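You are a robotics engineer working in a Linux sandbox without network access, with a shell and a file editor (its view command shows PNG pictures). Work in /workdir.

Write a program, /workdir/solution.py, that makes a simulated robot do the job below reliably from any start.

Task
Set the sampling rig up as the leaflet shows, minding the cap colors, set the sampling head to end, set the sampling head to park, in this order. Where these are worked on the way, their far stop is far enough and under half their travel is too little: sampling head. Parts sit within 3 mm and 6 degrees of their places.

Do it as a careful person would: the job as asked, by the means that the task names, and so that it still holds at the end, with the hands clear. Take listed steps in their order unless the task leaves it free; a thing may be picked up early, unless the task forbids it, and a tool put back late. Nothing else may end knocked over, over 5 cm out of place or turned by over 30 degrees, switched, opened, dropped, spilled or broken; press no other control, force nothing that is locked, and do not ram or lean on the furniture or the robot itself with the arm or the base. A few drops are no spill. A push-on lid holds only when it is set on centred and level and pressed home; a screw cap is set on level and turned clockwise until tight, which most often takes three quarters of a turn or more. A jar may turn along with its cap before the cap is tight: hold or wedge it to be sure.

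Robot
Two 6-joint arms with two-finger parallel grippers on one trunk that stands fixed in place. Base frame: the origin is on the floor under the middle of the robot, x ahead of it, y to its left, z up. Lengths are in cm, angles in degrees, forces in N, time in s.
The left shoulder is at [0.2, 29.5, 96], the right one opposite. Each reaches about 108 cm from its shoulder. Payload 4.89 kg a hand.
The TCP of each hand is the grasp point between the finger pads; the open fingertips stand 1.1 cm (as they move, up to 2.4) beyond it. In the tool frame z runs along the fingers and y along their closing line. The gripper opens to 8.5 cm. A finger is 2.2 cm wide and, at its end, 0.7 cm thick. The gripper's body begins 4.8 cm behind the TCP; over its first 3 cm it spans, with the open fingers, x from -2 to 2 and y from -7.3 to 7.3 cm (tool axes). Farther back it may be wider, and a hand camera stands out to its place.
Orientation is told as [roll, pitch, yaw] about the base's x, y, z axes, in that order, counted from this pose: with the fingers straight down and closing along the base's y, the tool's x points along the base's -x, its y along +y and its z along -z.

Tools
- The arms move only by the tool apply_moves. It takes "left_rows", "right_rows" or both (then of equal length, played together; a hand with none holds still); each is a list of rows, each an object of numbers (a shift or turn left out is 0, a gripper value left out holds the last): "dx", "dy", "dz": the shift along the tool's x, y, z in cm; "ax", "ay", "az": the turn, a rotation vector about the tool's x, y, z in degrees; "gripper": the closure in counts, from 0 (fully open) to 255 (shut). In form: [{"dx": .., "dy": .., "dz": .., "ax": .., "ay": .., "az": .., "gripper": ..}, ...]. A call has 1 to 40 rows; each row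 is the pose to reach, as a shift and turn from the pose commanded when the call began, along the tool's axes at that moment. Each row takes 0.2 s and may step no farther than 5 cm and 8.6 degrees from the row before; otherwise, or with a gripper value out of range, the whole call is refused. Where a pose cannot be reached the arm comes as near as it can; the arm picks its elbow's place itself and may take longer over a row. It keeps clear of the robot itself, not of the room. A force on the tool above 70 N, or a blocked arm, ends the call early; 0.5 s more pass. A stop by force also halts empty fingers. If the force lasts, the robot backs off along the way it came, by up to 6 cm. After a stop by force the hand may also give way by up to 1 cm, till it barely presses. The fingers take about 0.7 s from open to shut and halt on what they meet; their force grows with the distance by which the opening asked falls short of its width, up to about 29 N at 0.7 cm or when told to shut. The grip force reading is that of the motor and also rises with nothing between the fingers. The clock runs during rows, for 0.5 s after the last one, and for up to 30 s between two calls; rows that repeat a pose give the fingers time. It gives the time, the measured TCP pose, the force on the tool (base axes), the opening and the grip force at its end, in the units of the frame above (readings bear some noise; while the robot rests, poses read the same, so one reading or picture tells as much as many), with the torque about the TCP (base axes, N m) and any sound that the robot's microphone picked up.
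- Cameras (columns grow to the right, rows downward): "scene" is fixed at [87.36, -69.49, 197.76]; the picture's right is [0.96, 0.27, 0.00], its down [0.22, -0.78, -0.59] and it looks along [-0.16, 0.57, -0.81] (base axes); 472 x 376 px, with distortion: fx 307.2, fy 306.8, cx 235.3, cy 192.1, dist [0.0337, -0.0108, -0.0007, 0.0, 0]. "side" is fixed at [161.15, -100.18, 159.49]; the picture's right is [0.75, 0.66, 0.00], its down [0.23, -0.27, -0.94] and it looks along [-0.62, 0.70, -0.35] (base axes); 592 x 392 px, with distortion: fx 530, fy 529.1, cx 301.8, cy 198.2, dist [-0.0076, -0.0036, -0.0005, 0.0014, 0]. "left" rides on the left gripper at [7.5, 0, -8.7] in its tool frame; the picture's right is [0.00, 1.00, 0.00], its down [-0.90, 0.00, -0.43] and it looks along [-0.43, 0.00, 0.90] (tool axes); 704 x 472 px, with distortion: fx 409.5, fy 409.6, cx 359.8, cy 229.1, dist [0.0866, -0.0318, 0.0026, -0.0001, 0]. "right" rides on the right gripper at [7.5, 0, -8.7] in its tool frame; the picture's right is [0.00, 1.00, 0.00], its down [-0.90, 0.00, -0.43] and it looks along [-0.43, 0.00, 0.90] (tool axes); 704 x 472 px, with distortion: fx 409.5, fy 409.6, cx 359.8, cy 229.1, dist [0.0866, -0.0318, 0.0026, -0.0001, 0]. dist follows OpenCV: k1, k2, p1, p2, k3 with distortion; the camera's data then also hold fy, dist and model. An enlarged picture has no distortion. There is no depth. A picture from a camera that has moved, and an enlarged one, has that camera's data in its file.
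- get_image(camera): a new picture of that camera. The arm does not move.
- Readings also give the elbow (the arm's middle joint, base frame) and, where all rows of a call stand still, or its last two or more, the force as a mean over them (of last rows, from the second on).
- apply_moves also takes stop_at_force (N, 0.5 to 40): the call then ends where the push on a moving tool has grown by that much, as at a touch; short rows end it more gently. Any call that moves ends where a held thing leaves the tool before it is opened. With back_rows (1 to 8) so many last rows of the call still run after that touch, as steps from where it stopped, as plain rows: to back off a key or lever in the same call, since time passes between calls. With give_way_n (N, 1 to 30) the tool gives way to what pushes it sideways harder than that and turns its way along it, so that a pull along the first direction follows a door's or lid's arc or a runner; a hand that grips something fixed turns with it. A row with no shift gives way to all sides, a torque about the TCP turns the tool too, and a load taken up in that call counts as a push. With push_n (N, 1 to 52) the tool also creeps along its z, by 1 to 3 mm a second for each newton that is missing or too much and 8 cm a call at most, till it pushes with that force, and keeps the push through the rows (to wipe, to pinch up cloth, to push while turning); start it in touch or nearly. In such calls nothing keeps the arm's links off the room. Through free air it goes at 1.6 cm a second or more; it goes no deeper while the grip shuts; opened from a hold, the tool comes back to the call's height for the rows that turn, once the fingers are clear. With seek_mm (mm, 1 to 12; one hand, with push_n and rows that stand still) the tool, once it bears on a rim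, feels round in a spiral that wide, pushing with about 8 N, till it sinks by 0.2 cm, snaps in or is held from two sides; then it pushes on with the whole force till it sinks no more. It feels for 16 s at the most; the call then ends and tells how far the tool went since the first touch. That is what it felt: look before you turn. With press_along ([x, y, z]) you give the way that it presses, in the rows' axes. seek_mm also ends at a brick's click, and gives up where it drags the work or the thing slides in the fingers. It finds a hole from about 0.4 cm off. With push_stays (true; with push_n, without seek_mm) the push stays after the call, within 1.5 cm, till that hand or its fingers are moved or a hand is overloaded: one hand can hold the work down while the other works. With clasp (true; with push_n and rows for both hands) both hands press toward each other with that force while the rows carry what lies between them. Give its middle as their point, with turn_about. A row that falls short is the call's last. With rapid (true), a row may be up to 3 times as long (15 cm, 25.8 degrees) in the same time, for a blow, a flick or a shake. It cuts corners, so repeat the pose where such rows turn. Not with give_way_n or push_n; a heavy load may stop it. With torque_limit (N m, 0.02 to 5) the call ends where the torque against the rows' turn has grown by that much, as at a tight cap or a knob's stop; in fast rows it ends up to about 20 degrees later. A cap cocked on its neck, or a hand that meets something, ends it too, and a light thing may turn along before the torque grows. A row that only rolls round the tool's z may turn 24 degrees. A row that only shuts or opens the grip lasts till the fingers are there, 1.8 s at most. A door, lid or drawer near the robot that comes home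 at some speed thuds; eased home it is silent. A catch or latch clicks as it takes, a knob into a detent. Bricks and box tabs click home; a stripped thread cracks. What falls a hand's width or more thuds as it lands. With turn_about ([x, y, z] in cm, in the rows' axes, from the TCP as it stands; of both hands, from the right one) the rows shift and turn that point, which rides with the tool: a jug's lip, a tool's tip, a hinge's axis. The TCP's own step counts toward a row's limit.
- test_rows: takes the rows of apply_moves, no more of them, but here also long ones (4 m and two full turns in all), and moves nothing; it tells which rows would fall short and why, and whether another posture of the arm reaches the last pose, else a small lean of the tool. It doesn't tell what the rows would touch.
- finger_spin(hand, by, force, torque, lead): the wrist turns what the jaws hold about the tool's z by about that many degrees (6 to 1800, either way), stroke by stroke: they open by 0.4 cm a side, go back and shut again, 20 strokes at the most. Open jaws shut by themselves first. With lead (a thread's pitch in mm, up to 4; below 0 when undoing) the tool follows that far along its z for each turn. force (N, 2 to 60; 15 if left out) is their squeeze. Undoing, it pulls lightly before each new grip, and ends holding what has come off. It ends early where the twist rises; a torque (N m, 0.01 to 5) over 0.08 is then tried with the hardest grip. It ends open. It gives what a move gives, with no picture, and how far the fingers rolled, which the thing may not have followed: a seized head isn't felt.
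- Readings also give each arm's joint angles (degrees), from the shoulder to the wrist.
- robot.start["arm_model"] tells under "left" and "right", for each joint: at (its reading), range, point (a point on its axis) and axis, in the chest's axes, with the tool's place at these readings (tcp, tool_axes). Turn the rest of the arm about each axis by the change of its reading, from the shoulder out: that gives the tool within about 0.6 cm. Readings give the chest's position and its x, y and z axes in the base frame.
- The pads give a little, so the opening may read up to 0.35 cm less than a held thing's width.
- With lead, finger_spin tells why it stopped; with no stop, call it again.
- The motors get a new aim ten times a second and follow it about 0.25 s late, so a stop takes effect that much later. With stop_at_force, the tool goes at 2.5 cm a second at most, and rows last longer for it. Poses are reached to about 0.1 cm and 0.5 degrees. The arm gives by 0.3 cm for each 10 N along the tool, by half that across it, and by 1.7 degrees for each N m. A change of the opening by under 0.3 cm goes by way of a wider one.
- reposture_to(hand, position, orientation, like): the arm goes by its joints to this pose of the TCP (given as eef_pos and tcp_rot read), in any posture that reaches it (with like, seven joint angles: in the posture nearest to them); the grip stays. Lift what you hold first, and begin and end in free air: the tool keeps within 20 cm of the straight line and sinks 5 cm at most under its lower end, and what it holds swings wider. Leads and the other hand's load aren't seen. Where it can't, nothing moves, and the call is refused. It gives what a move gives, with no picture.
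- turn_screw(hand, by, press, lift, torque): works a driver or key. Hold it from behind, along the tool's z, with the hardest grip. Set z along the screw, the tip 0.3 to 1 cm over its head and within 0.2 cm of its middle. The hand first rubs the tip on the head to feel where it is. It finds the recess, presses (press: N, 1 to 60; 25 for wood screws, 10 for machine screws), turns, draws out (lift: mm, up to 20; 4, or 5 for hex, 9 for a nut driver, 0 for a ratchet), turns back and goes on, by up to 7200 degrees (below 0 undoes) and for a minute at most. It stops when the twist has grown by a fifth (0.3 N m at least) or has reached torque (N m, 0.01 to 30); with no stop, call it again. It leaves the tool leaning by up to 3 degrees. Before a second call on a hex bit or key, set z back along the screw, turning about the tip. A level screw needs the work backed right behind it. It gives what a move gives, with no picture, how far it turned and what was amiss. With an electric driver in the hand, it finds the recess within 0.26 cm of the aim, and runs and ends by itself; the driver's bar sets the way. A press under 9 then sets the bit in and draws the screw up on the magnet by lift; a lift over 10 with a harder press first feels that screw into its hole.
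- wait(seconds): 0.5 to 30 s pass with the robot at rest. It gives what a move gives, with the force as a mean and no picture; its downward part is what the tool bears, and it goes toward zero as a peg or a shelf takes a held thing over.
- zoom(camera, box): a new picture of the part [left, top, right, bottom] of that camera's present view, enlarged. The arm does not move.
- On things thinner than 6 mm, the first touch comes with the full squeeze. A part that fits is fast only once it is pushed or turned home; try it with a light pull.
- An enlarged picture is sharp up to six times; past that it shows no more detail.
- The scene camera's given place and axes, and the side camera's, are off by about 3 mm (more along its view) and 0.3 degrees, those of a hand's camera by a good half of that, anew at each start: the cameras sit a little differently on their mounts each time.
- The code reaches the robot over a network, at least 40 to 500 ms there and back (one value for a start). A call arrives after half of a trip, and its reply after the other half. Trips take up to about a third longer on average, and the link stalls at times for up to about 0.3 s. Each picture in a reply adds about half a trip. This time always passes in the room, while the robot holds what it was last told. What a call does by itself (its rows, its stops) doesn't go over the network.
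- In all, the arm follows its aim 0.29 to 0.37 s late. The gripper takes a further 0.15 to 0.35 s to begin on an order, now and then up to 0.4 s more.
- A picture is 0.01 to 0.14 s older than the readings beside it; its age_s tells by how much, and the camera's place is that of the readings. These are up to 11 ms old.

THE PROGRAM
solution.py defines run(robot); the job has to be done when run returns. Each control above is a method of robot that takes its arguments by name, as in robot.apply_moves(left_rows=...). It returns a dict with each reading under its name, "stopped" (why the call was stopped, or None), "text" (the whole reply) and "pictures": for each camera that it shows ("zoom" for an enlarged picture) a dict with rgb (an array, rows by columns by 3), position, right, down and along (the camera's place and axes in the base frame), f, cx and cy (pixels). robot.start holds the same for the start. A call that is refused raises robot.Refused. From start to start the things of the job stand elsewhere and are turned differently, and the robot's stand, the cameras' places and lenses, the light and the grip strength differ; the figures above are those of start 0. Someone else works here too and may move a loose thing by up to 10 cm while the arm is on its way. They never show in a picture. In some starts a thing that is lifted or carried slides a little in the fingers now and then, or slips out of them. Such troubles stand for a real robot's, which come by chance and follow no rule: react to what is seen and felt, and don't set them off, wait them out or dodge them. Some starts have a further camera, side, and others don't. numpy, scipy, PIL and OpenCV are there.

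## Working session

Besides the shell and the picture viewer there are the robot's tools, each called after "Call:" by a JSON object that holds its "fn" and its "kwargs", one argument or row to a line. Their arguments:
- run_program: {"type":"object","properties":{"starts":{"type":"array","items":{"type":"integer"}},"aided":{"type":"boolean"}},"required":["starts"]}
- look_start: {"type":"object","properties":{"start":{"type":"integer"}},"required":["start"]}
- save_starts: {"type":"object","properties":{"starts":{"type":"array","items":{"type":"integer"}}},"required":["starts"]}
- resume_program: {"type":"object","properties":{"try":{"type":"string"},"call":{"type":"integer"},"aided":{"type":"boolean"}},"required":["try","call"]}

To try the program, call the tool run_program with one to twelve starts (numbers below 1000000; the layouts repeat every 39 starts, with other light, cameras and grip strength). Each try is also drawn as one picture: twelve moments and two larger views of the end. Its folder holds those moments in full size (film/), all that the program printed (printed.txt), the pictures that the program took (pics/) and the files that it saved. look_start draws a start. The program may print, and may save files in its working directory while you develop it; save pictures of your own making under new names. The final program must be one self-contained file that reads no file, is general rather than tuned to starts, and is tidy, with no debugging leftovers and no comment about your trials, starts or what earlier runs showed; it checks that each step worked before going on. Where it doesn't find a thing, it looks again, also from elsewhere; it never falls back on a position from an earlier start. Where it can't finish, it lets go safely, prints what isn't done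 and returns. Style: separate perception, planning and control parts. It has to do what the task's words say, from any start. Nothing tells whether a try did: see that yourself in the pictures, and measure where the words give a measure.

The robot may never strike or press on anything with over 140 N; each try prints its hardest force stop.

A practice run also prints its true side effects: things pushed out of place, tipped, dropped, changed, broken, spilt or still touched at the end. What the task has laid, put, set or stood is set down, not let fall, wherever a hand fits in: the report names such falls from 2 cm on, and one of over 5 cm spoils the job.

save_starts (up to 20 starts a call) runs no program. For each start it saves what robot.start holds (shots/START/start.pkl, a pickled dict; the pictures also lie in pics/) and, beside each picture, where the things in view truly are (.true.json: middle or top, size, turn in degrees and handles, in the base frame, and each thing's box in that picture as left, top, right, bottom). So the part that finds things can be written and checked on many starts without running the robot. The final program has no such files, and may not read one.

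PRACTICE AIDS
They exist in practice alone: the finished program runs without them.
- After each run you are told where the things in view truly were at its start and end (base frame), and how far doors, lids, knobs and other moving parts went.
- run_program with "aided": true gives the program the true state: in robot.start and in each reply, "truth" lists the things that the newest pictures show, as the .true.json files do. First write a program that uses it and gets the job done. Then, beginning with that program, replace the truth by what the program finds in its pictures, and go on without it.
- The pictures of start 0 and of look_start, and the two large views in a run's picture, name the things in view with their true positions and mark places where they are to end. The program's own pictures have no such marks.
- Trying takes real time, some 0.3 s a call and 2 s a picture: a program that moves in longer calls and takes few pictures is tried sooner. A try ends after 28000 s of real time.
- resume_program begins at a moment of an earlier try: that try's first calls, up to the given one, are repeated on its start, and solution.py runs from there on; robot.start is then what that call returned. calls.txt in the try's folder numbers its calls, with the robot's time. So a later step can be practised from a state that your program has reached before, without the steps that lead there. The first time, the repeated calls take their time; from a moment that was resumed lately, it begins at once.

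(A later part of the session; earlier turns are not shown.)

```bash
cd /workdir; cat src/j_handler.py src/k_job.py
```

```text
from i_scout import *  # build: drop

# =====================================================================================
# Control: picking, seating and sliding
# =====================================================================================


class Handler:
    """Carries out planned moves, checking each stage by sight and touch."""

    def __init__(self, cell, scout):
        self.cell, self.scout = cell, scout

    @property
    def world(self):
        return self.cell.world

    def holds(self, width):
        return width - 0.7 < self.cell.arm.gap < width + 0.35

    def let_go(self, opening, rise=0.0):
        """Opens the fingers and draws them back."""
        cell, arm = self.cell, self.cell.arm
        arm.set_gap(max(opening, arm.gap + 0.6), rise)
        cell.load = None
        arm.move(backed_off(arm.aim), 0.4)

    def close_in(self, T, width, opening):
        """Comes to a tool pose by touch and shuts the fingers on something of this width."""
        arm = self.cell.arm
        arm.move(backed_off(T, 4.5), 0.3)
        if arm.feel([T], 6.0, 2.0) and np.linalg.norm(arm.T[:3, 3] - T[:3, 3]) > 0.2:
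            problem = "the hand met something on its way in"
        else:
            arm.set_gap(0.0)
            if self.holds(width):
                return
            problem = f"the fingers shut to {arm.gap:.1f} cm instead of {width:.1f} cm"
        self.world.misses.append(T)
        self.let_go(opening)
        raise Trouble(problem)

    def pick_up(self, move):
        cell, part = self.cell, move.part
        arm, grasp = cell.use(move.side), inverse(part.T) @ move.pick
        cell.go(backed_off(move.pick), move.opening)
        if not self.scout.confirm(part):
            raise Trouble("something has been moved")
        self.close_in(part.T @ grasp, part.kind.width, move.opening)
        held = inverse(arm.T) @ part.T
        cell.load = part, centred(part.kind, held)
        part.seat, part.views = None, []
        arm.move(shifted(arm.aim, lift_for(part) * UP), 0.25)

    def hover(self, seat, place):
        """Brings the part in hand over its seat, allowing for how it is held. Returns the tool pose that seats it."""
        cell = self.cell
        for _ in range(4):
            part, held = cell.load
            place = cell.planner.placing(cell.arm.side, part, held, seat, place)
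            if place is None:
                raise Trouble(f"the {part.kind.name} cannot be seated as it is held")
            cell.go(shifted(place, (seat.depth + OVER_RIM) * UP))
            self.scout.look_in_hand()
            ends = np.outer([0, part.kind.height], UP)
            if np.linalg.norm(apply(cell.load[1], ends) - apply(held, ends), axis=1).max() < 0.3:
                return seating(seat.T, place, cell.load[1], part.kind)
        raise Trouble(f"the {part.kind.name} does not keep still in the hand")

    def lower(self, seat, place):
        """Lowers the part in hand till it bears, and works it in if it catches. Tells whether it is then in."""
        arm = self.cell.arm

        def left():
            return arm.T[2, 3] - place[2, 3]

        arm.move(shifted(place, (seat.depth + OVER_RIM - 0.2) * UP), 0.3)
        if not arm.feel([shifted(place, -1.0 * UP)], 3.0, 0.6 if seat.depth < 4 else 1.0):
            return False
        if not seat.depth:
            return left() < OVER_RIM - 0.25
        for way in (dict(push_n=7.0, give_way_n=1.5), dict(push_n=8.0, seek_mm=4.0)):
            if left() < 0.27 or left() > min(seat.depth + 0.7, 9.0):
                break
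            arm.press_down(2 if "seek_mm" in way else 5 + int(left() / 0.32), **way)
        return left() < np.clip(0.45 * seat.depth, 0.35, 1.5)

    def release(self, seat):
        """Lets go of the part in hand at a seat."""
        part = self.cell.carried()
        part.T, part.seat = frame_along(seat.T[:3, 3], seat.T[:3, 2], part.T[:3, 0]), seat.name
        self.let_go(part.kind.width + PLAY + 0.1, 0.12)
        self.scout.picture(part.middle)

    def put_down(self, seat, place):
        cell, arm = self.cell, self.cell.arm
        for _ in range(2):
            place = self.hover(seat, place)
            if self.lower(seat, place):
                return self.release(seat)
            arm.move(shifted(arm.aim, (place[2, 3] + seat.depth + OVER_RIM - arm.aim[2, 3]) * UP), 0.25)
        self.world.misses.append(place)
        raise Trouble(f"the {cell.carried().kind.name} does not go in")

    def has_slipped_out(self):
        """Tells whether the part has left the hand; if so, it is to be looked for below."""
        cell, part = self.cell, self.cell.carried()
        cell.arm.set_gap(0.0)
        if self.holds(part.kind.width):
            return False
        cell.load = None
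        part.T = shifted(part.T, (self.world.level_under(part.middle) + 1 - part.middle[2]) * UP)
        self.scout.lose(part)
        cell.arm.set_gap(part.kind.width + 1.5)
        return True

    def set_down_as_held(self):
        """Lowers the part in hand onto the nearest free place as it is, till it touches, and lets go."""
        cell, part = self.cell, self.cell.carried()
        for seat in cell.planner.resting_places(part, part.T[:3, :3], part.middle, 8):
            place = seat.T @ inverse(cell.load[1])
            if cell.go_to_any([(cell.arm.side, shifted(place, 2 * UP))]):
                if cell.arm.feel([shifted(place, -2 * UP)], 3.0, 0.8):
                    return self.release(seat)
        raise Trouble(f"there is no free place for the {part.kind.name}")

    def empty_hand(self):
        """After trouble: sets down whatever is still in the hand, properly if that can be done."""
        cell = self.cell
        for attempt in range(5):
            try:
                if cell.load is None or self.has_slipped_out():
                    return
                part, held = cell.carried(), cell.load[1]
                stops = cell.planner.passing_places(part, part.middle) if attempt < 2 else []
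                places = ((stop, cell.planner.placing(cell.arm.side, part, held, stop, cell.arm.T)) for stop in stops)
                stop, place = next(((stop, place) for stop, place in places if place is not None), (None, None))
                return self.put_down(stop, place) if stop else self.set_down_as_held()
            except Trouble as trouble:
                print(f"Setting down again: {trouble}.")
        raise Trouble("the part in hand could not be set down")

    def carry_out(self, move):
        self.pick_up(move)
        self.put_down(move.seat, move.place)
        if move.seat.T[2, 3] + move.seat.depth > self.world.head[2, 3] - 1:
            self.scout.find_head()

    def draw_head(self, goal):
        """Takes the head by its knob as far toward an end of the rail as one grip can, feeling for the stop."""
        cell, world = self.cell, self.world
        way = np.sign(goal - HEAD_TRAVEL / 2)
        plan = cell.planner.slide(goal + 0.6 * way)
        if plan is None:
            raise Trouble("the knob cannot be reached")
        side, grip, opening, reach = plan
        arm, start, along = cell.use(side), world.travel, -world.stage[:3, 1]
        cell.go(backed_off(grip), opening)
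        self.close_in(grip, KNOB_KIND.width, opening)
        grip = arm.aim
        try:
            if way * (reach - start) > 2.5:
                arm.feel([shifted(grip, (reach - start - 2 * way) * along)], 12.0, 2.5)
            arm.feel([shifted(grip, (reach - start) * along)], 5.0, 0.6)
        finally:
            self.scout.note_travel(float(np.clip(start + dot(arm.T[:3, 3] - grip[:3, 3], along), 0, HEAD_TRAVEL)))
            self.let_go(opening)

    def slide_to(self, goal):
        """Slides the head to its stop at one end of the rail, and sees that it is there."""
        for _ in range(6):
            try:
                self.draw_head(goal)
            except Trouble as trouble:
                print(f"Sliding again: {trouble}.")
            self.scout.find_head()
            if abs(self.world.travel - goal) < 0.3:
                return
        raise Trouble("the head does not reach its stop")
from j_handler import *  # build: drop

# =====================================================================================
# The job
# =====================================================================================

TASKS = ["set the sampling rig up", "set the head to END", "set the head to PARK"]
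MOST_TRIES_FOR_A_SEAT = 18


class Job:
    """Sets the rig up step by step as the leaflet shows, and then runs the head to END and back to PARK."""

    def __init__(self, robot):
        self.cell = Workcell(robot)
        self.scout = Scout(self.cell)
        self.handler = Handler(self.cell, self.scout)
        self.steps, self.tries = [], Counter()
        self.undone = list(TASKS)

    @property
    def world(self):
        return self.cell.world

    def prepare(self):
        """Finds everything and turns the leaflet into steps, each of which names the kind of part for some seats."""
        self.cell.make_ready()
        self.scout.calibrate(self.scout.find_rig())
        self.scout.find_head()
        vials, cups = self.scout.read_leaflet(VIAL_PANEL), self.scout.read_leaflet(CUP_PANEL)
        self.steps = [{"block": "block"},
                      {f"well {k}": f"{colour} vial" for k, colour in enumerate(vials, 1)},
                      {f"{ring} ring": f"{colour} cup" for ring, colour in zip(CUP_SEATS, cups)},
                      {"pocket 1": "rinse vial", "pocket 2": "rinse vial"},
                      {"hole": "syringe"}]
        self.scout.find_missing()

    def empty_seats(self, step):
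        """The seats of a step that are not filled, once any part found at its seat has been counted in."""
        for name, kind in step.items():
            for part in self.world.parts:
                if part.kind.name == kind and not part.seat and part.views and not self.world.seated(name):
                    self.scout.count_in(part, self.world.seat(name))
        return {name: kind for name, kind in step.items() if not self.world.seated(name)}

    def advance(self, seats):
        """One move toward filling one of these seats: lying parts first, while there is most room at their seats."""
        options = [(self.tries[name] // 3, round(part.T[2, 2], 1), name, part) for name, kind in seats.items()
                   for part in self.world.parts if part.kind.name == kind and not part.seat]
        if self.scout.lost_at or not options:
            self.tries.update(dict.fromkeys(seats, 0.5 if options else 4))
            return self.scout.find_missing()
        *_, name, part = min(options, key=lambda option: option[:3])
        self.tries[name] += 1
        if not self.scout.study(part) or self.scout.lost_at or self.scout.count_in(part, self.world.seat(name)):
            return None
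        move = self.cell.planner.next_move(part, self.world.seat(name))
        if move is None:
            raise Trouble(f"no way to take the {part.kind.name}")
        if move.part is part or self.scout.study(move.part):
            self.handler.carry_out(move)
        return None

    def check(self, step):
        """Looks the parts of a step over. Tells whether all of them sit properly."""
        self.scout.inspect([self.world.seated(name) for name in step])
        return not self.empty_seats(step)

    def set_up(self):
        """Works at the first step that is not done, and looks each one over when it is, till all are."""
        checked = set()
        while len(checked) < len(self.steps):
            number, step = next((k, step) for k, step in enumerate(self.steps) if self.empty_seats(step) or k not in checked)
            checked.discard(number)
            seats = self.empty_seats(step)
            if any(self.tries[name] > MOST_TRIES_FOR_A_SEAT for name in seats):
                raise Trouble(f"could not fill: {', '.join(seats)}")
            try:
                if seats:
                    self.advance(seats)
                elif self.check(step):
                    checked.add(number)
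            except Trouble as trouble:
                print(f"Trying again: {trouble}.")
                self.tries.update(dict.fromkeys(step, 0.25))
                self.handler.empty_hand()

    def still_set_up(self):
        return all(not self.empty_seats(step) and self.check(step) for step in self.steps)

    def run(self):
        self.prepare()
        for _ in range(3):
            self.undone = list(TASKS)
            self.set_up()
            for goal in (HEAD_TRAVEL, 0.0):
                self.undone.pop(0)
                self.handler.slide_to(goal)
            if self.still_set_up():
                self.undone = []
                return
        self.undone = TASKS[:1]
        raise Trouble("the rig does not stay set up")

    def stand_down(self):
        """Leaves the hands empty and clear of the rig."""
        for action in (self.handler.empty_hand, self.cell.park):
            try:
                action()
            except Trouble as trouble:
                print(f"While standing down: {trouble}.")


def run(robot):
    job = Job(robot)
    try:
        job.run()
        print("Done: the rig is set up, and its head has been at END and is back at PARK.")
    except Trouble as trouble:
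        print(f"Stopped: {trouble}. Not done: {'; '.join(job.undone)}.")
    job.stand_down()
```

```bash
cd /workdir; (python3 dev/label2.py 018_start100 018_start80 018_start81 018_start83 018_start84 018_start85 018_start86 018_start87 018_start88 018_start89 018_start90 018_start91 > /tmp/label18.txt 2>&1 &) ; cat src/i_scout.py src/h_arm.py
```

```text
from h_arm import *  # build: drop

# =====================================================================================
# Control: taking the pictures that keep the world up to date
# =====================================================================================

SEARCH_ORDER = ["block", "syringe", "rinse vial", "rinse vial", "orange cup", "cream cup"] + [f"{c} vial" for c in CAP_COLOURS]
SEARCH_AREA = box("area", (-15, 24), (-24, 60), (0, 14))
SURVEYS = ([(1, -13, 36, 5), (1, -13, 36, 32), (1, 2, 36, 28), (1, 2, 36, 5), (-7, 24, 36, 5), (-7, 24, 36, 30)],
           [(x, y, 27, tilt) for x, y in ((-6, -15), (8, -15), (8, 4), (-6, 4), (-6, 22), (-6, 40)) for tilt in (12, 38)],
           [(x, y, 32, tilt) for x, y in ((4, 50), (4, 34), (4, 18), (16, 4), (16, -14), (0, -6)) for tilt in (20, 45)])


class Scout:
    """Finds the rig and the parts, and looks again wherever something has changed."""

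    def __init__(self, cell):
        self.cell = cell
        self.lost_at, self.likely = [], []

    @property
    def world(self):
        return self.cell.world

    def face(self, points, distance, tilt, earlier=(), sides=None, without=()):
        """Brings a hand's camera to face the points. Tells whether that could be done."""
        cell, options = self.cell, []
        for side in sides or cell.usable:
            arm = cell.arms[side]
            found = viewpoints(cell.space(arm), arm.aim, np.atleast_2d(points), self.world.occluders(*without), distance, tilt, earlier)
            options += [(cost + 1.5 * (arm is not cell.arm), side, T) for cost, T in found]
        return cell.go_to_any(option[1:] for option in sorted(options, key=lambda option: option[0]))

    def find_rig(self):
        """Finds the stage and the board from above, from further places if need be."""
        views = []
        for looks in ({"left": (5, 45), "right": (5, -30)}, {"right": (-12, 20, -50), "left": (-15, 25, 60)}):
            for side, azimuths in looks.items():
                eye = np.array([38.0 + len(views) // 4 * 6, 18.0 if side == "left" else -22.0, 142.0])
                for azimuth in azimuths:
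                    target = 72 * heading(azimuth) + BENCH_HEIGHT * UP
                    sight = target - eye
                    T = tool_poses_facing(target, [np.linalg.norm(sight)], [angle_between(sight, -UP)], [azimuth_of(sight)])[0]
                    if self.cell.go_to_any([(side, T)]):
                        views.append(self.cell.arm.picture())
            stage = find_stage(views)
            board = None if stage is None else find_board(views, stage)
            if board is not None:
                self.cell.world = World(stage, board)
                return views
        raise Trouble("the stage and the parts board were not found")

    def calibrate(self, overview):
        """Fits the stage and the mounts of both hand cameras to close views of the stage."""
        cell, world, views = self.cell, self.world, []
        world.parts = [Part(UNSURVEYED, world.board)]
        for side in sorted(cell.arms, key=lambda side: cell.arms[side] is not cell.arm):
            own = []
            for y, distance, tilt in ((-6, 38, 10), (-8, 25, 8), (-3, 27, 45), (-9, 27, 45), (2, 24, 25)):
                if self.face(apply(world.stage, lattice([-6, 2], [y - 6, y + 6], [0.5])[:, :3]), distance, tilt, own, [side], world.parts):
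                    own.append(cell.arm.picture())
            views += own
            if len(own) < 3:
                cell.usable.remove(side)
        fit = fit_stage(views + overview, world.stage, (0.6, 0.3, 0.15, 0.1), {side: np.zeros(6) for side in cell.arms})
        if fit.features < 15 or not cell.usable:
            raise Trouble("the stage could not be made out closely")
        for side, error in fit.mounts.items():
            cell.arms[side].mount_error = error
        world.stage = fit.T
        world.board = fit_board(views + overview, shifted(world.board, (fit.T[2, 3] - PLATE_HEIGHT - world.board[2, 3]) * UP), (0.4, 0.2))

    def read_leaflet(self, panel):
        """The colours in a panel of the leaflet, from the PARK side on."""
        cell, leaflet = self.cell, self.world.leaflet
        target, options = apply(leaflet, panel.middle), []
        tools = tool_poses_facing(target, [30, 36, 44, 52], [60, 50, 40], azimuth_of(leaflet[:3, 0]) + np.arange(-45, 46, 15))
        for side in cell.usable:
            space = cell.space(cell.arms[side])
            for T in tools[(space.arm_room(tools) > 0.5) & (space.hand_room(tools, 4.0) > 3)]:
                sight = (T @ CAMERA_MOUNT)[:3, 3] - target
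                options.append((np.linalg.norm(sight) + 0.5 * angle_between(sight, leaflet[:3, 2]), side, T))
        options = [option[1:] for option in sorted(options, key=lambda option: option[0])]
        for first in range(0, min(len(options), 24), 6):
            if cell.go_to_any(options[first:first + 6]):
                colours = read_panel(cell.arm.picture(target, 22), leaflet, panel)
                if colours:
                    return colours
        raise Trouble("the leaflet could not be read")

    def find_head(self):
        """Measures where the head is on its rail."""
        world, views = self.world, []
        for distance, tilt in ((24, 15), (24, 40), (40, 10), (40, 35), (50, 20)):
            if self.face(apply(world.head, KNOB.corners()[40::8] + 0.1 * UP), distance, tilt, views):
                views.append(self.cell.arm.picture())
            travel = fit_head(views, world.stage) if len(views) > 1 else None
            if travel is not None:
                self.note_travel(0.0 if travel < 0.08 else min(travel, HEAD_TRAVEL))
                return
        raise Trouble("the head's knob was not found")

    def note_travel(self, travel):
        shift = (self.world.travel - travel) * self.world.stage[:3, 1]
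        for part in self.world.riders() if travel != self.world.travel else ():
            part.T, part.views = shifted(part.T, shift), []
        self.world.travel = travel

    def picture(self, focus):
        """A labelled picture from where the working hand is. Parts that it shows to be gone are given up as lost."""
        view, carried = label(self.cell.arm.picture(), focus), self.cell.carried()
        for part in list(self.world.parts):
            if part.kind is UNSURVEYED or part is carried:
                continue
            match, area, share = compare(part.kind, part.T, view, self.world.occluders(part))
            if area < 0.7 * part.kind.width**2 or view.scale_at(part.middle) < 9:
                continue
            if match > 0.4:
                part.views = sorted([view, *part.views], key=lambda v: -v.scale_at(part.middle))[:5]
            elif match < 0.1 and share > 0.8 and view.inside(view.project(part.middle), 40) and not part.faint:
                self.lose(part)
        return view

    def lose(self, part):
        if part in self.world.parts:
            self.world.parts.remove(part)
            self.lost_at.append(part.middle)
            self.likely.append(part)

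    def missing(self):
        names = list(SEARCH_ORDER)
        for part in self.world.parts:
            if part.kind is not UNSURVEYED:
                names.remove(part.kind.name)
        return names

    def search(self, views, region):
        """Looks through some views for the missing parts."""
        world = self.world
        ballot, before = Ballot(views, region, world.surroundings()), len(world.parts)
        for name in self.missing():
            known = [part for part in world.parts if part.kind is not UNSURVEYED]
            likely = [part.T for part in self.likely if part.kind.name == name][-2:] + [world.sleeve().T] * (name == "syringe")
            occluders = world.occluders(*set(world.parts) - set(known))
            part = find_part(KINDS[name], ballot, occluders, world.board[2, 3], known, likely)
            if part:
                world.parts.append(part)
        found, world.parts = world.parts[before:], [part for part in world.parts if part.kind is not UNSURVEYED]
        for part in found:
            self.refit(part, part.views)
            part.faint = any(lost.kind is part.kind and np.linalg.norm(lost.middle - part.middle) < 0.5 for lost in self.likely)

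    def search_around(self, place):
        views, bench = [], self.world.board[2, 3]
        for tilt in (5, 32, 32):
            if self.face(place + circle(4, 0.5, count=6), 32, tilt, views):
                views.append(self.picture(place))
        self.search(views, box("area", (-20, 20), (-20, 20), (0, max(place[2] + 8 - bench, 14))).carried(pose([*place[:2], bench])))

    def survey(self, looks, earlier):
        """Takes pictures of places on the bench, never twice quite alike, and searches them."""
        world, views = self.world, []
        for x, y, distance, tilt in looks + CHANCE.uniform(-1, 1, np.shape(looks)) * [1.5, 1.5, 1, 4]:
            place = apply(world.board, [x, y, 2.0])
            unseen = [part for part in world.parts if part.kind is UNSURVEYED]
            if self.face(place + circle(7, 0, count=8), distance, tilt, (earlier + views)[-6:], without=unseen):
                views.append(self.picture(place))
        self.search(views, SEARCH_AREA.carried(world.board))
        return views

    def find_missing(self):
        """Looks where parts were lost, and then all over the bench, till it has every part."""
        for _ in range(len(SEARCH_ORDER)):
            if self.lost_at and self.missing():
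                self.search_around(self.lost_at.pop())
        views = []
        for looks in SURVEYS:
            if self.missing():
                views = self.survey(looks, views)
        self.lost_at = []

    def refit(self, part, views, level=None):
        """Fits a part to views anew, level if it seems to stand or lie on what is under it. Returns its worst match."""
        kind, occluders = part.kind, self.world.occluders(part)
        part.T = fit_part(kind, part.T, views, occluders, (0.4, 0.2))
        if level is None:
            level = self.world.sleeve().T[2, 3] if kind.name == "syringe" else self.world.level_under(part.middle)
        tilt, height = angle_between(part.T[:3, 2], UP), part.middle[2] - level
        if tilt < 6 and abs(height - kind.height / 2) < 0.17:
            part.T = fit_part(kind, part.T, views, occluders, (0.25, 0.2), standing_on(level))
        elif abs(tilt - 90) < 3 and abs(height - kind.width / 2) < 0.2 and kind.name not in ("block", "syringe"):
            part.T = fit_part(kind, part.T, views, occluders, (0.25, 0.2), lying_on(level, kind))
        return min(agreement(kind, part.T, [view], occluders)[0] or 1.0 for view in views)

    def study(self, part):
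        """Measures a part and its neighbours from close by. Tells whether it was there."""
        views = []
        body = part.kind.sections[0].carried(part.T)
        points = np.vstack([body.corners()[::4 if body.round else 1], [part.middle] * 4])
        for tilt in (12, 42):
            if self.face(points, 26 if part.kind.name == "block" else 21, tilt, views, without=[part]):
                views.append(self.picture(part.middle))
            if part not in self.world.parts:
                return False
        for other in self.world.parts:
            if other is not part and not other.seat and other.views and np.linalg.norm(other.middle - part.middle) < 12:
                self.refit(other, other.views)
        part.views = views if len(views) > 1 else part.views
        if self.refit(part, part.views) < 0.55:
            self.lose(part)
        return part in self.world.parts

    def confirm(self, part):
        """One more look from where the hand is. Tells whether all is still as it was measured."""
        before, count = part.middle, len(self.world.parts)
        view = self.picture(part.middle)
        if len(self.world.parts) < count:
            return False
        if self.refit(part, [view] + [v for v in part.views if v is not view][:2]) < 0.55:
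            self.lose(part)
        return part in self.world.parts and np.linalg.norm(part.middle - before) < 0.3

    def look_in_hand(self):
        """Measures how the part in hand is held."""
        (part, held), tool = self.cell.load, self.cell.arm.T
        expected = tool @ held
        view = self.picture(apply(expected, part.kind.middle))
        self.cell.load = part, inverse(tool) @ fit_held(part.kind, expected, tool, view)

    def inspect(self, parts):
        """Looks at seated parts from two sides or more; any that does not sit properly counts as loose again."""
        views, unclear = [], parts
        for tilt in (15, 42, 30, 50):
            points = np.array([apply(part.T, share * part.kind.height * UP) for part in unclear for share in (0.8, 1)])
            if self.face(points, 22 + 0.5 * np.ptp(points, axis=0).max(), tilt, views, without=parts):
                views.append(self.picture(points.mean(axis=0)))
            unclear = [part for part in parts if agreement(part.kind, part.T, views, self.world.occluders(part))[1] < 2]
            if not unclear:
                break
        if len(views) < 2:
            raise Trouble("the seated parts could not be looked over")
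        for part in parts:
            if part in self.world.parts:
                name, part.seat, part.views = part.seat, None, views
                if not self.count_in(part, self.world.seat(name)) and self.refit(part, views) < 0.45:
                    self.lose(part)

    def count_in(self, part, seat):
        """Gives a part a seat if it is measured there, or if its views match it there about as well as anywhere."""
        if np.linalg.norm(part.middle - apply(seat.T, part.kind.middle)) > 2.5:
            return False
        occluders = self.world.occluders(part)
        self.refit(part, part.views, seat.T[2, 3])
        at_seat, as_fitted = (agreement(part.kind, T, part.views, occluders)[0] for T in (seat.T, part.T))
        if at_seat > 0.5 and (sits_in(part, seat) or at_seat > as_fitted - 0.07):
            part.seat, part.T = seat.name, seat.T
        return part.seat is not None
from g_moves import *  # build: drop

# =====================================================================================
# Control: the arms
# =====================================================================================

TIGHT = 1.0
ASTRAY = 0.6


class Trouble(Exception):
    """A step that did not work out."""


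class NoWay(Trouble):
    """A motion that could not be planned; nothing has moved."""


class Arm:
    """Moves one hand along given poses. aim: the pose last commanded, as far as the readings tell it."""

    def __init__(self, robot, side):
        self.robot, self.side = robot, side
        self.kinematics = Kinematics(robot.start, side)
        self.mount_error = np.zeros(6)
        self.lens = View(robot.start["pictures"][side], side)
        self.note(robot.start)
        self.aim, self.readings = self.T, 1

    def note(self, reply):
        side = self.side
        tilt = Rotation.from_euler("xyz", reply[f"{side}_tcp_rot"], degrees=True).as_matrix()
        self.T = pose(reply[f"{side}_eef_pos"], tilt @ TOOL_DOWN)
        self.gap = reply[f"{side}_finger_gap"]
        self.force = np.array(reply.get(f"{side}_mean force", reply[f"{side}_wrist_force"]), float)
        self.stopped = reply["stopped"]

    def command(self, poses, gap=None, **options):
        """One call of apply_moves through the poses. Returns how far (cm) from the last one the hand ended."""
        local = inverse(self.aim) @ np.asarray(poses)
        rows = [dict(zip(("dx", "dy", "dz", "ax", "ay", "az"), map(float, [*T[:3, 3], *turn_of(T[:3, :3])])))
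                for T in local]
        if gap is not None:
            rows[0]["gripper"] = int(np.clip(round(255 * (1 - gap / FULL_GAP)), 0, 255))
        try:
            self.note(self.robot.apply_moves(**{f"{self.side}_rows": rows}, **options))
        except self.robot.Refused as refusal:
            raise Trouble(f"a move was refused ({refusal})") from refusal
        error = inverse(poses[-1]) @ self.T
        step = np.concatenate([error[:3, 3], turn_of(error[:3, :3])])
        miss = max(np.linalg.norm(step[:3]), 0.3 * np.linalg.norm(step[3:]))
        if self.stopped or "push_n" in options:
            self.aim, self.readings = self.T, 0
        elif self.readings and miss < ASTRAY and np.linalg.norm(self.force) > 5:
            self.aim = poses[-1]
        else:
            self.readings = self.readings + 1 if miss < ASTRAY else 1
            self.aim = nudged(poses[-1], max(1 / self.readings, 0.1) * step)
        return miss

    def follow(self, path, pace=1.0, gap=None, corrections=2):
        """Runs along a path at a pace (one, or one for each of its steps), easing in and out, and lets the arm settle."""
        path = np.concatenate([self.aim[None], path[1:]])
        turns = Rotation.from_matrix(path[:, :3, :3])
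        effort = np.maximum(np.linalg.norm(np.diff(path[:, :3, 3], axis=0), axis=1) / 4.0,
                            np.degrees((turns[1:] * turns[:-1].inv()).magnitude()) / 7.5)
        run = np.concatenate([[0], np.cumsum(effort / pace + 1e-9)])
        ramp = np.array([0.25, 0.6])
        strides = np.concatenate([ramp, np.ones(max(int(np.ceil(run[-1] - 2 * ramp.sum())), 0)), ramp[::-1]])
        at = np.minimum(np.cumsum(strides) / strides.sum() * run[-1], run[-1])
        poses = pose(np.column_stack([np.interp(at, run, path[:, k, 3]) for k in range(3)]),
                     Slerp(run, turns)(at).as_matrix())
        poses = np.concatenate([poses, poses[-1:]])
        while len(poses):
            swung = np.linalg.norm(turn_of(self.aim[:3, :3].T @ poses[:, :3, :3]), axis=1) > 160
            count = min(40, int(np.argmax(swung)) if swung.any() else len(poses))
            miss = self.command(poses[:count], gap)
            if self.stopped or miss > (2.0 if corrections else ASTRAY):
                raise Trouble(f"the {self.side} arm was held up on its way ({self.stopped or 'it fell short'})")
            if miss > ASTRAY:
                return self.follow(np.concatenate([self.aim[None], poses[count - 1:]]), np.min(pace), None, corrections - 1)
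            poses, gap = poses[count:], None

    def move(self, T, pace):
        self.follow(line(self.aim, T), pace)

    def feel(self, goals, force, speed):
        """Goes straight from pose to pose (speed in cm/s) till something is touched. Tells whether something was."""
        legs = [line(a, b, 0.2 * speed, speed)[1:] for a, b in zip([self.aim, *goals], goals)]
        poses = np.concatenate(legs + [goals[-1:]])
        for first in range(0, len(poses), 40):
            if self.command(poses[first:first + 40], stop_at_force=force) > ASTRAY or self.stopped:
                return True
        return False

    def press_down(self, rows, **options):
        """Presses straight down with a set force for so many rows."""
        self.command([self.aim] * rows, press_along=[float(v) for v in -self.aim[2, :3]], **options)

    def set_gap(self, gap, rise=0.0):
        self.command([shifted(self.aim, rise * UP)] * 2, gap)

    def picture(self, target=None, width=None):
        """A picture from this hand; with a target, enlarged so that it spans that width (cm) there."""
        if target is None:
            picture = self.robot.get_image(camera=self.side)["pictures"][self.side]
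        else:
            self.lens.T = self.T @ CAMERA_MOUNT
            half = self.lens.size / 2 * np.clip(width * self.lens.scale_at(target) / self.lens.size[0], 1 / 6, 0.95)
            middle = np.clip(self.lens.project(target), half, self.lens.size - half)
            edges = [int(round(v)) for v in (*(middle - half), *(middle + half))]
            picture = self.robot.zoom(camera=self.side, box=edges)["pictures"]["zoom"]
        view = View(picture, self.side, self.gap)
        view.T = nudged(view.reported, self.mount_error)
        return view


class Workcell:
    """Both arms, of which one works while the other waits aside. load: the part in hand and its pose in tool axes."""

    def __init__(self, robot):
        self.arms = {side: Arm(robot, side) for side in OTHER}
        self.usable = list(self.arms)
        self.world = self.arm = self.load = None

    @property
    def planner(self):
        return Planner({side: self.arms[side].kinematics for side in self.usable}, self.world)

    def carried(self):
        """The part in hand, with its pose brought up to date; None if the hand is empty."""
        if self.load is None:
            return None
        part, held = self.load
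        part.T = self.arm.T @ held
        return part

    def space(self, arm, gap=None):
        if self.world is None:
            return Space(arm.kinematics, ROBOT_SOLIDS)
        if self.load is None or arm is not self.arm:
            return Space(arm.kinematics, self.world.solids(), (arm.gap, gap) if gap else (arm.gap,))
        part, held = self.load
        return Space(arm.kinematics, self.world.solids(part), (arm.gap,), carry_balls(held, load_balls(part.kind)))

    def go(self, T, gap=None):
        """Takes the working hand to a pose, setting its opening on the way."""
        space = self.space(self.arm, gap)
        for margin in (2.5, 1.5, 0.6):
            path = space.route(self.arm.aim, T, BENCH_HEIGHT + PLATE_HEIGHT, margin)
            if path is not None:
                return self.travel(path, space.hand_room(path, 6.0), gap)
        raise NoWay(f"the {self.arm.side} arm found no free way")

    def travel(self, path, room, gap):
        """Runs along a path, the slower the less room there is; where it is tight, by touch."""
        room = np.minimum(room[1:], room[:-1])
        pace = np.clip(ndimage.minimum_filter1d(room, 5) / 5, 0.3, 1.0 if self.load is None else 0.75)
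        for tight, steps in itertools.groupby(range(len(room)), lambda k: room[k] < TIGHT):
            steps = np.array(list(steps))
            if not tight:
                self.arm.follow(path[steps[0]:steps[-1] + 2], pace[steps], gap)
                gap = None
            elif self.arm.feel(path[steps + 1], 10.0, 2.5):
                behind = path[:steps[-1] + 2]
                nearest = np.argmin(np.linalg.norm(behind[:, :3, 3] - self.arm.T[:3, 3], axis=1))
                self.arm.move(behind[max(nearest - 1, 0)], 0.2)
                raise Trouble(f"the {self.arm.side} arm touched something on its way")
        if gap is not None:
            self.arm.set_gap(gap)

    def park(self):
        if self.arm is not None:
            outward = 55 if self.arm.side == "left" else -55
            self.go(pose(self.arm.kinematics.base * [1, 1, 0] + 38 * heading(outward) + 134 * UP, turn(outward * UP) @ TOOL_DOWN))
            self.arm = None

    def use(self, side):
        if self.arm is not self.arms[side]:
            self.park()
            self.arm = self.arms[side]
        return self.arm

    def make_ready(self):
        """Draws each hand out from under its shoulder and parks it."""
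        for side in self.arms:
            arm = self.use(side)
            out = (arm.T[:3, 3] - arm.kinematics.base) * [1, 1, 0]
            if np.linalg.norm(out) < 33:
                arm.move(shifted(arm.aim, 33 * unit(out) - out), 1.0)
        self.park()

    def go_to_any(self, options):
        """Goes to the first of these (side, tool pose) that there is a way to. Tells whether there was one."""
        for side, T in options:
            self.use(side)
            try:
                self.go(T)
                return True
            except NoWay:
                continue
        return False
```

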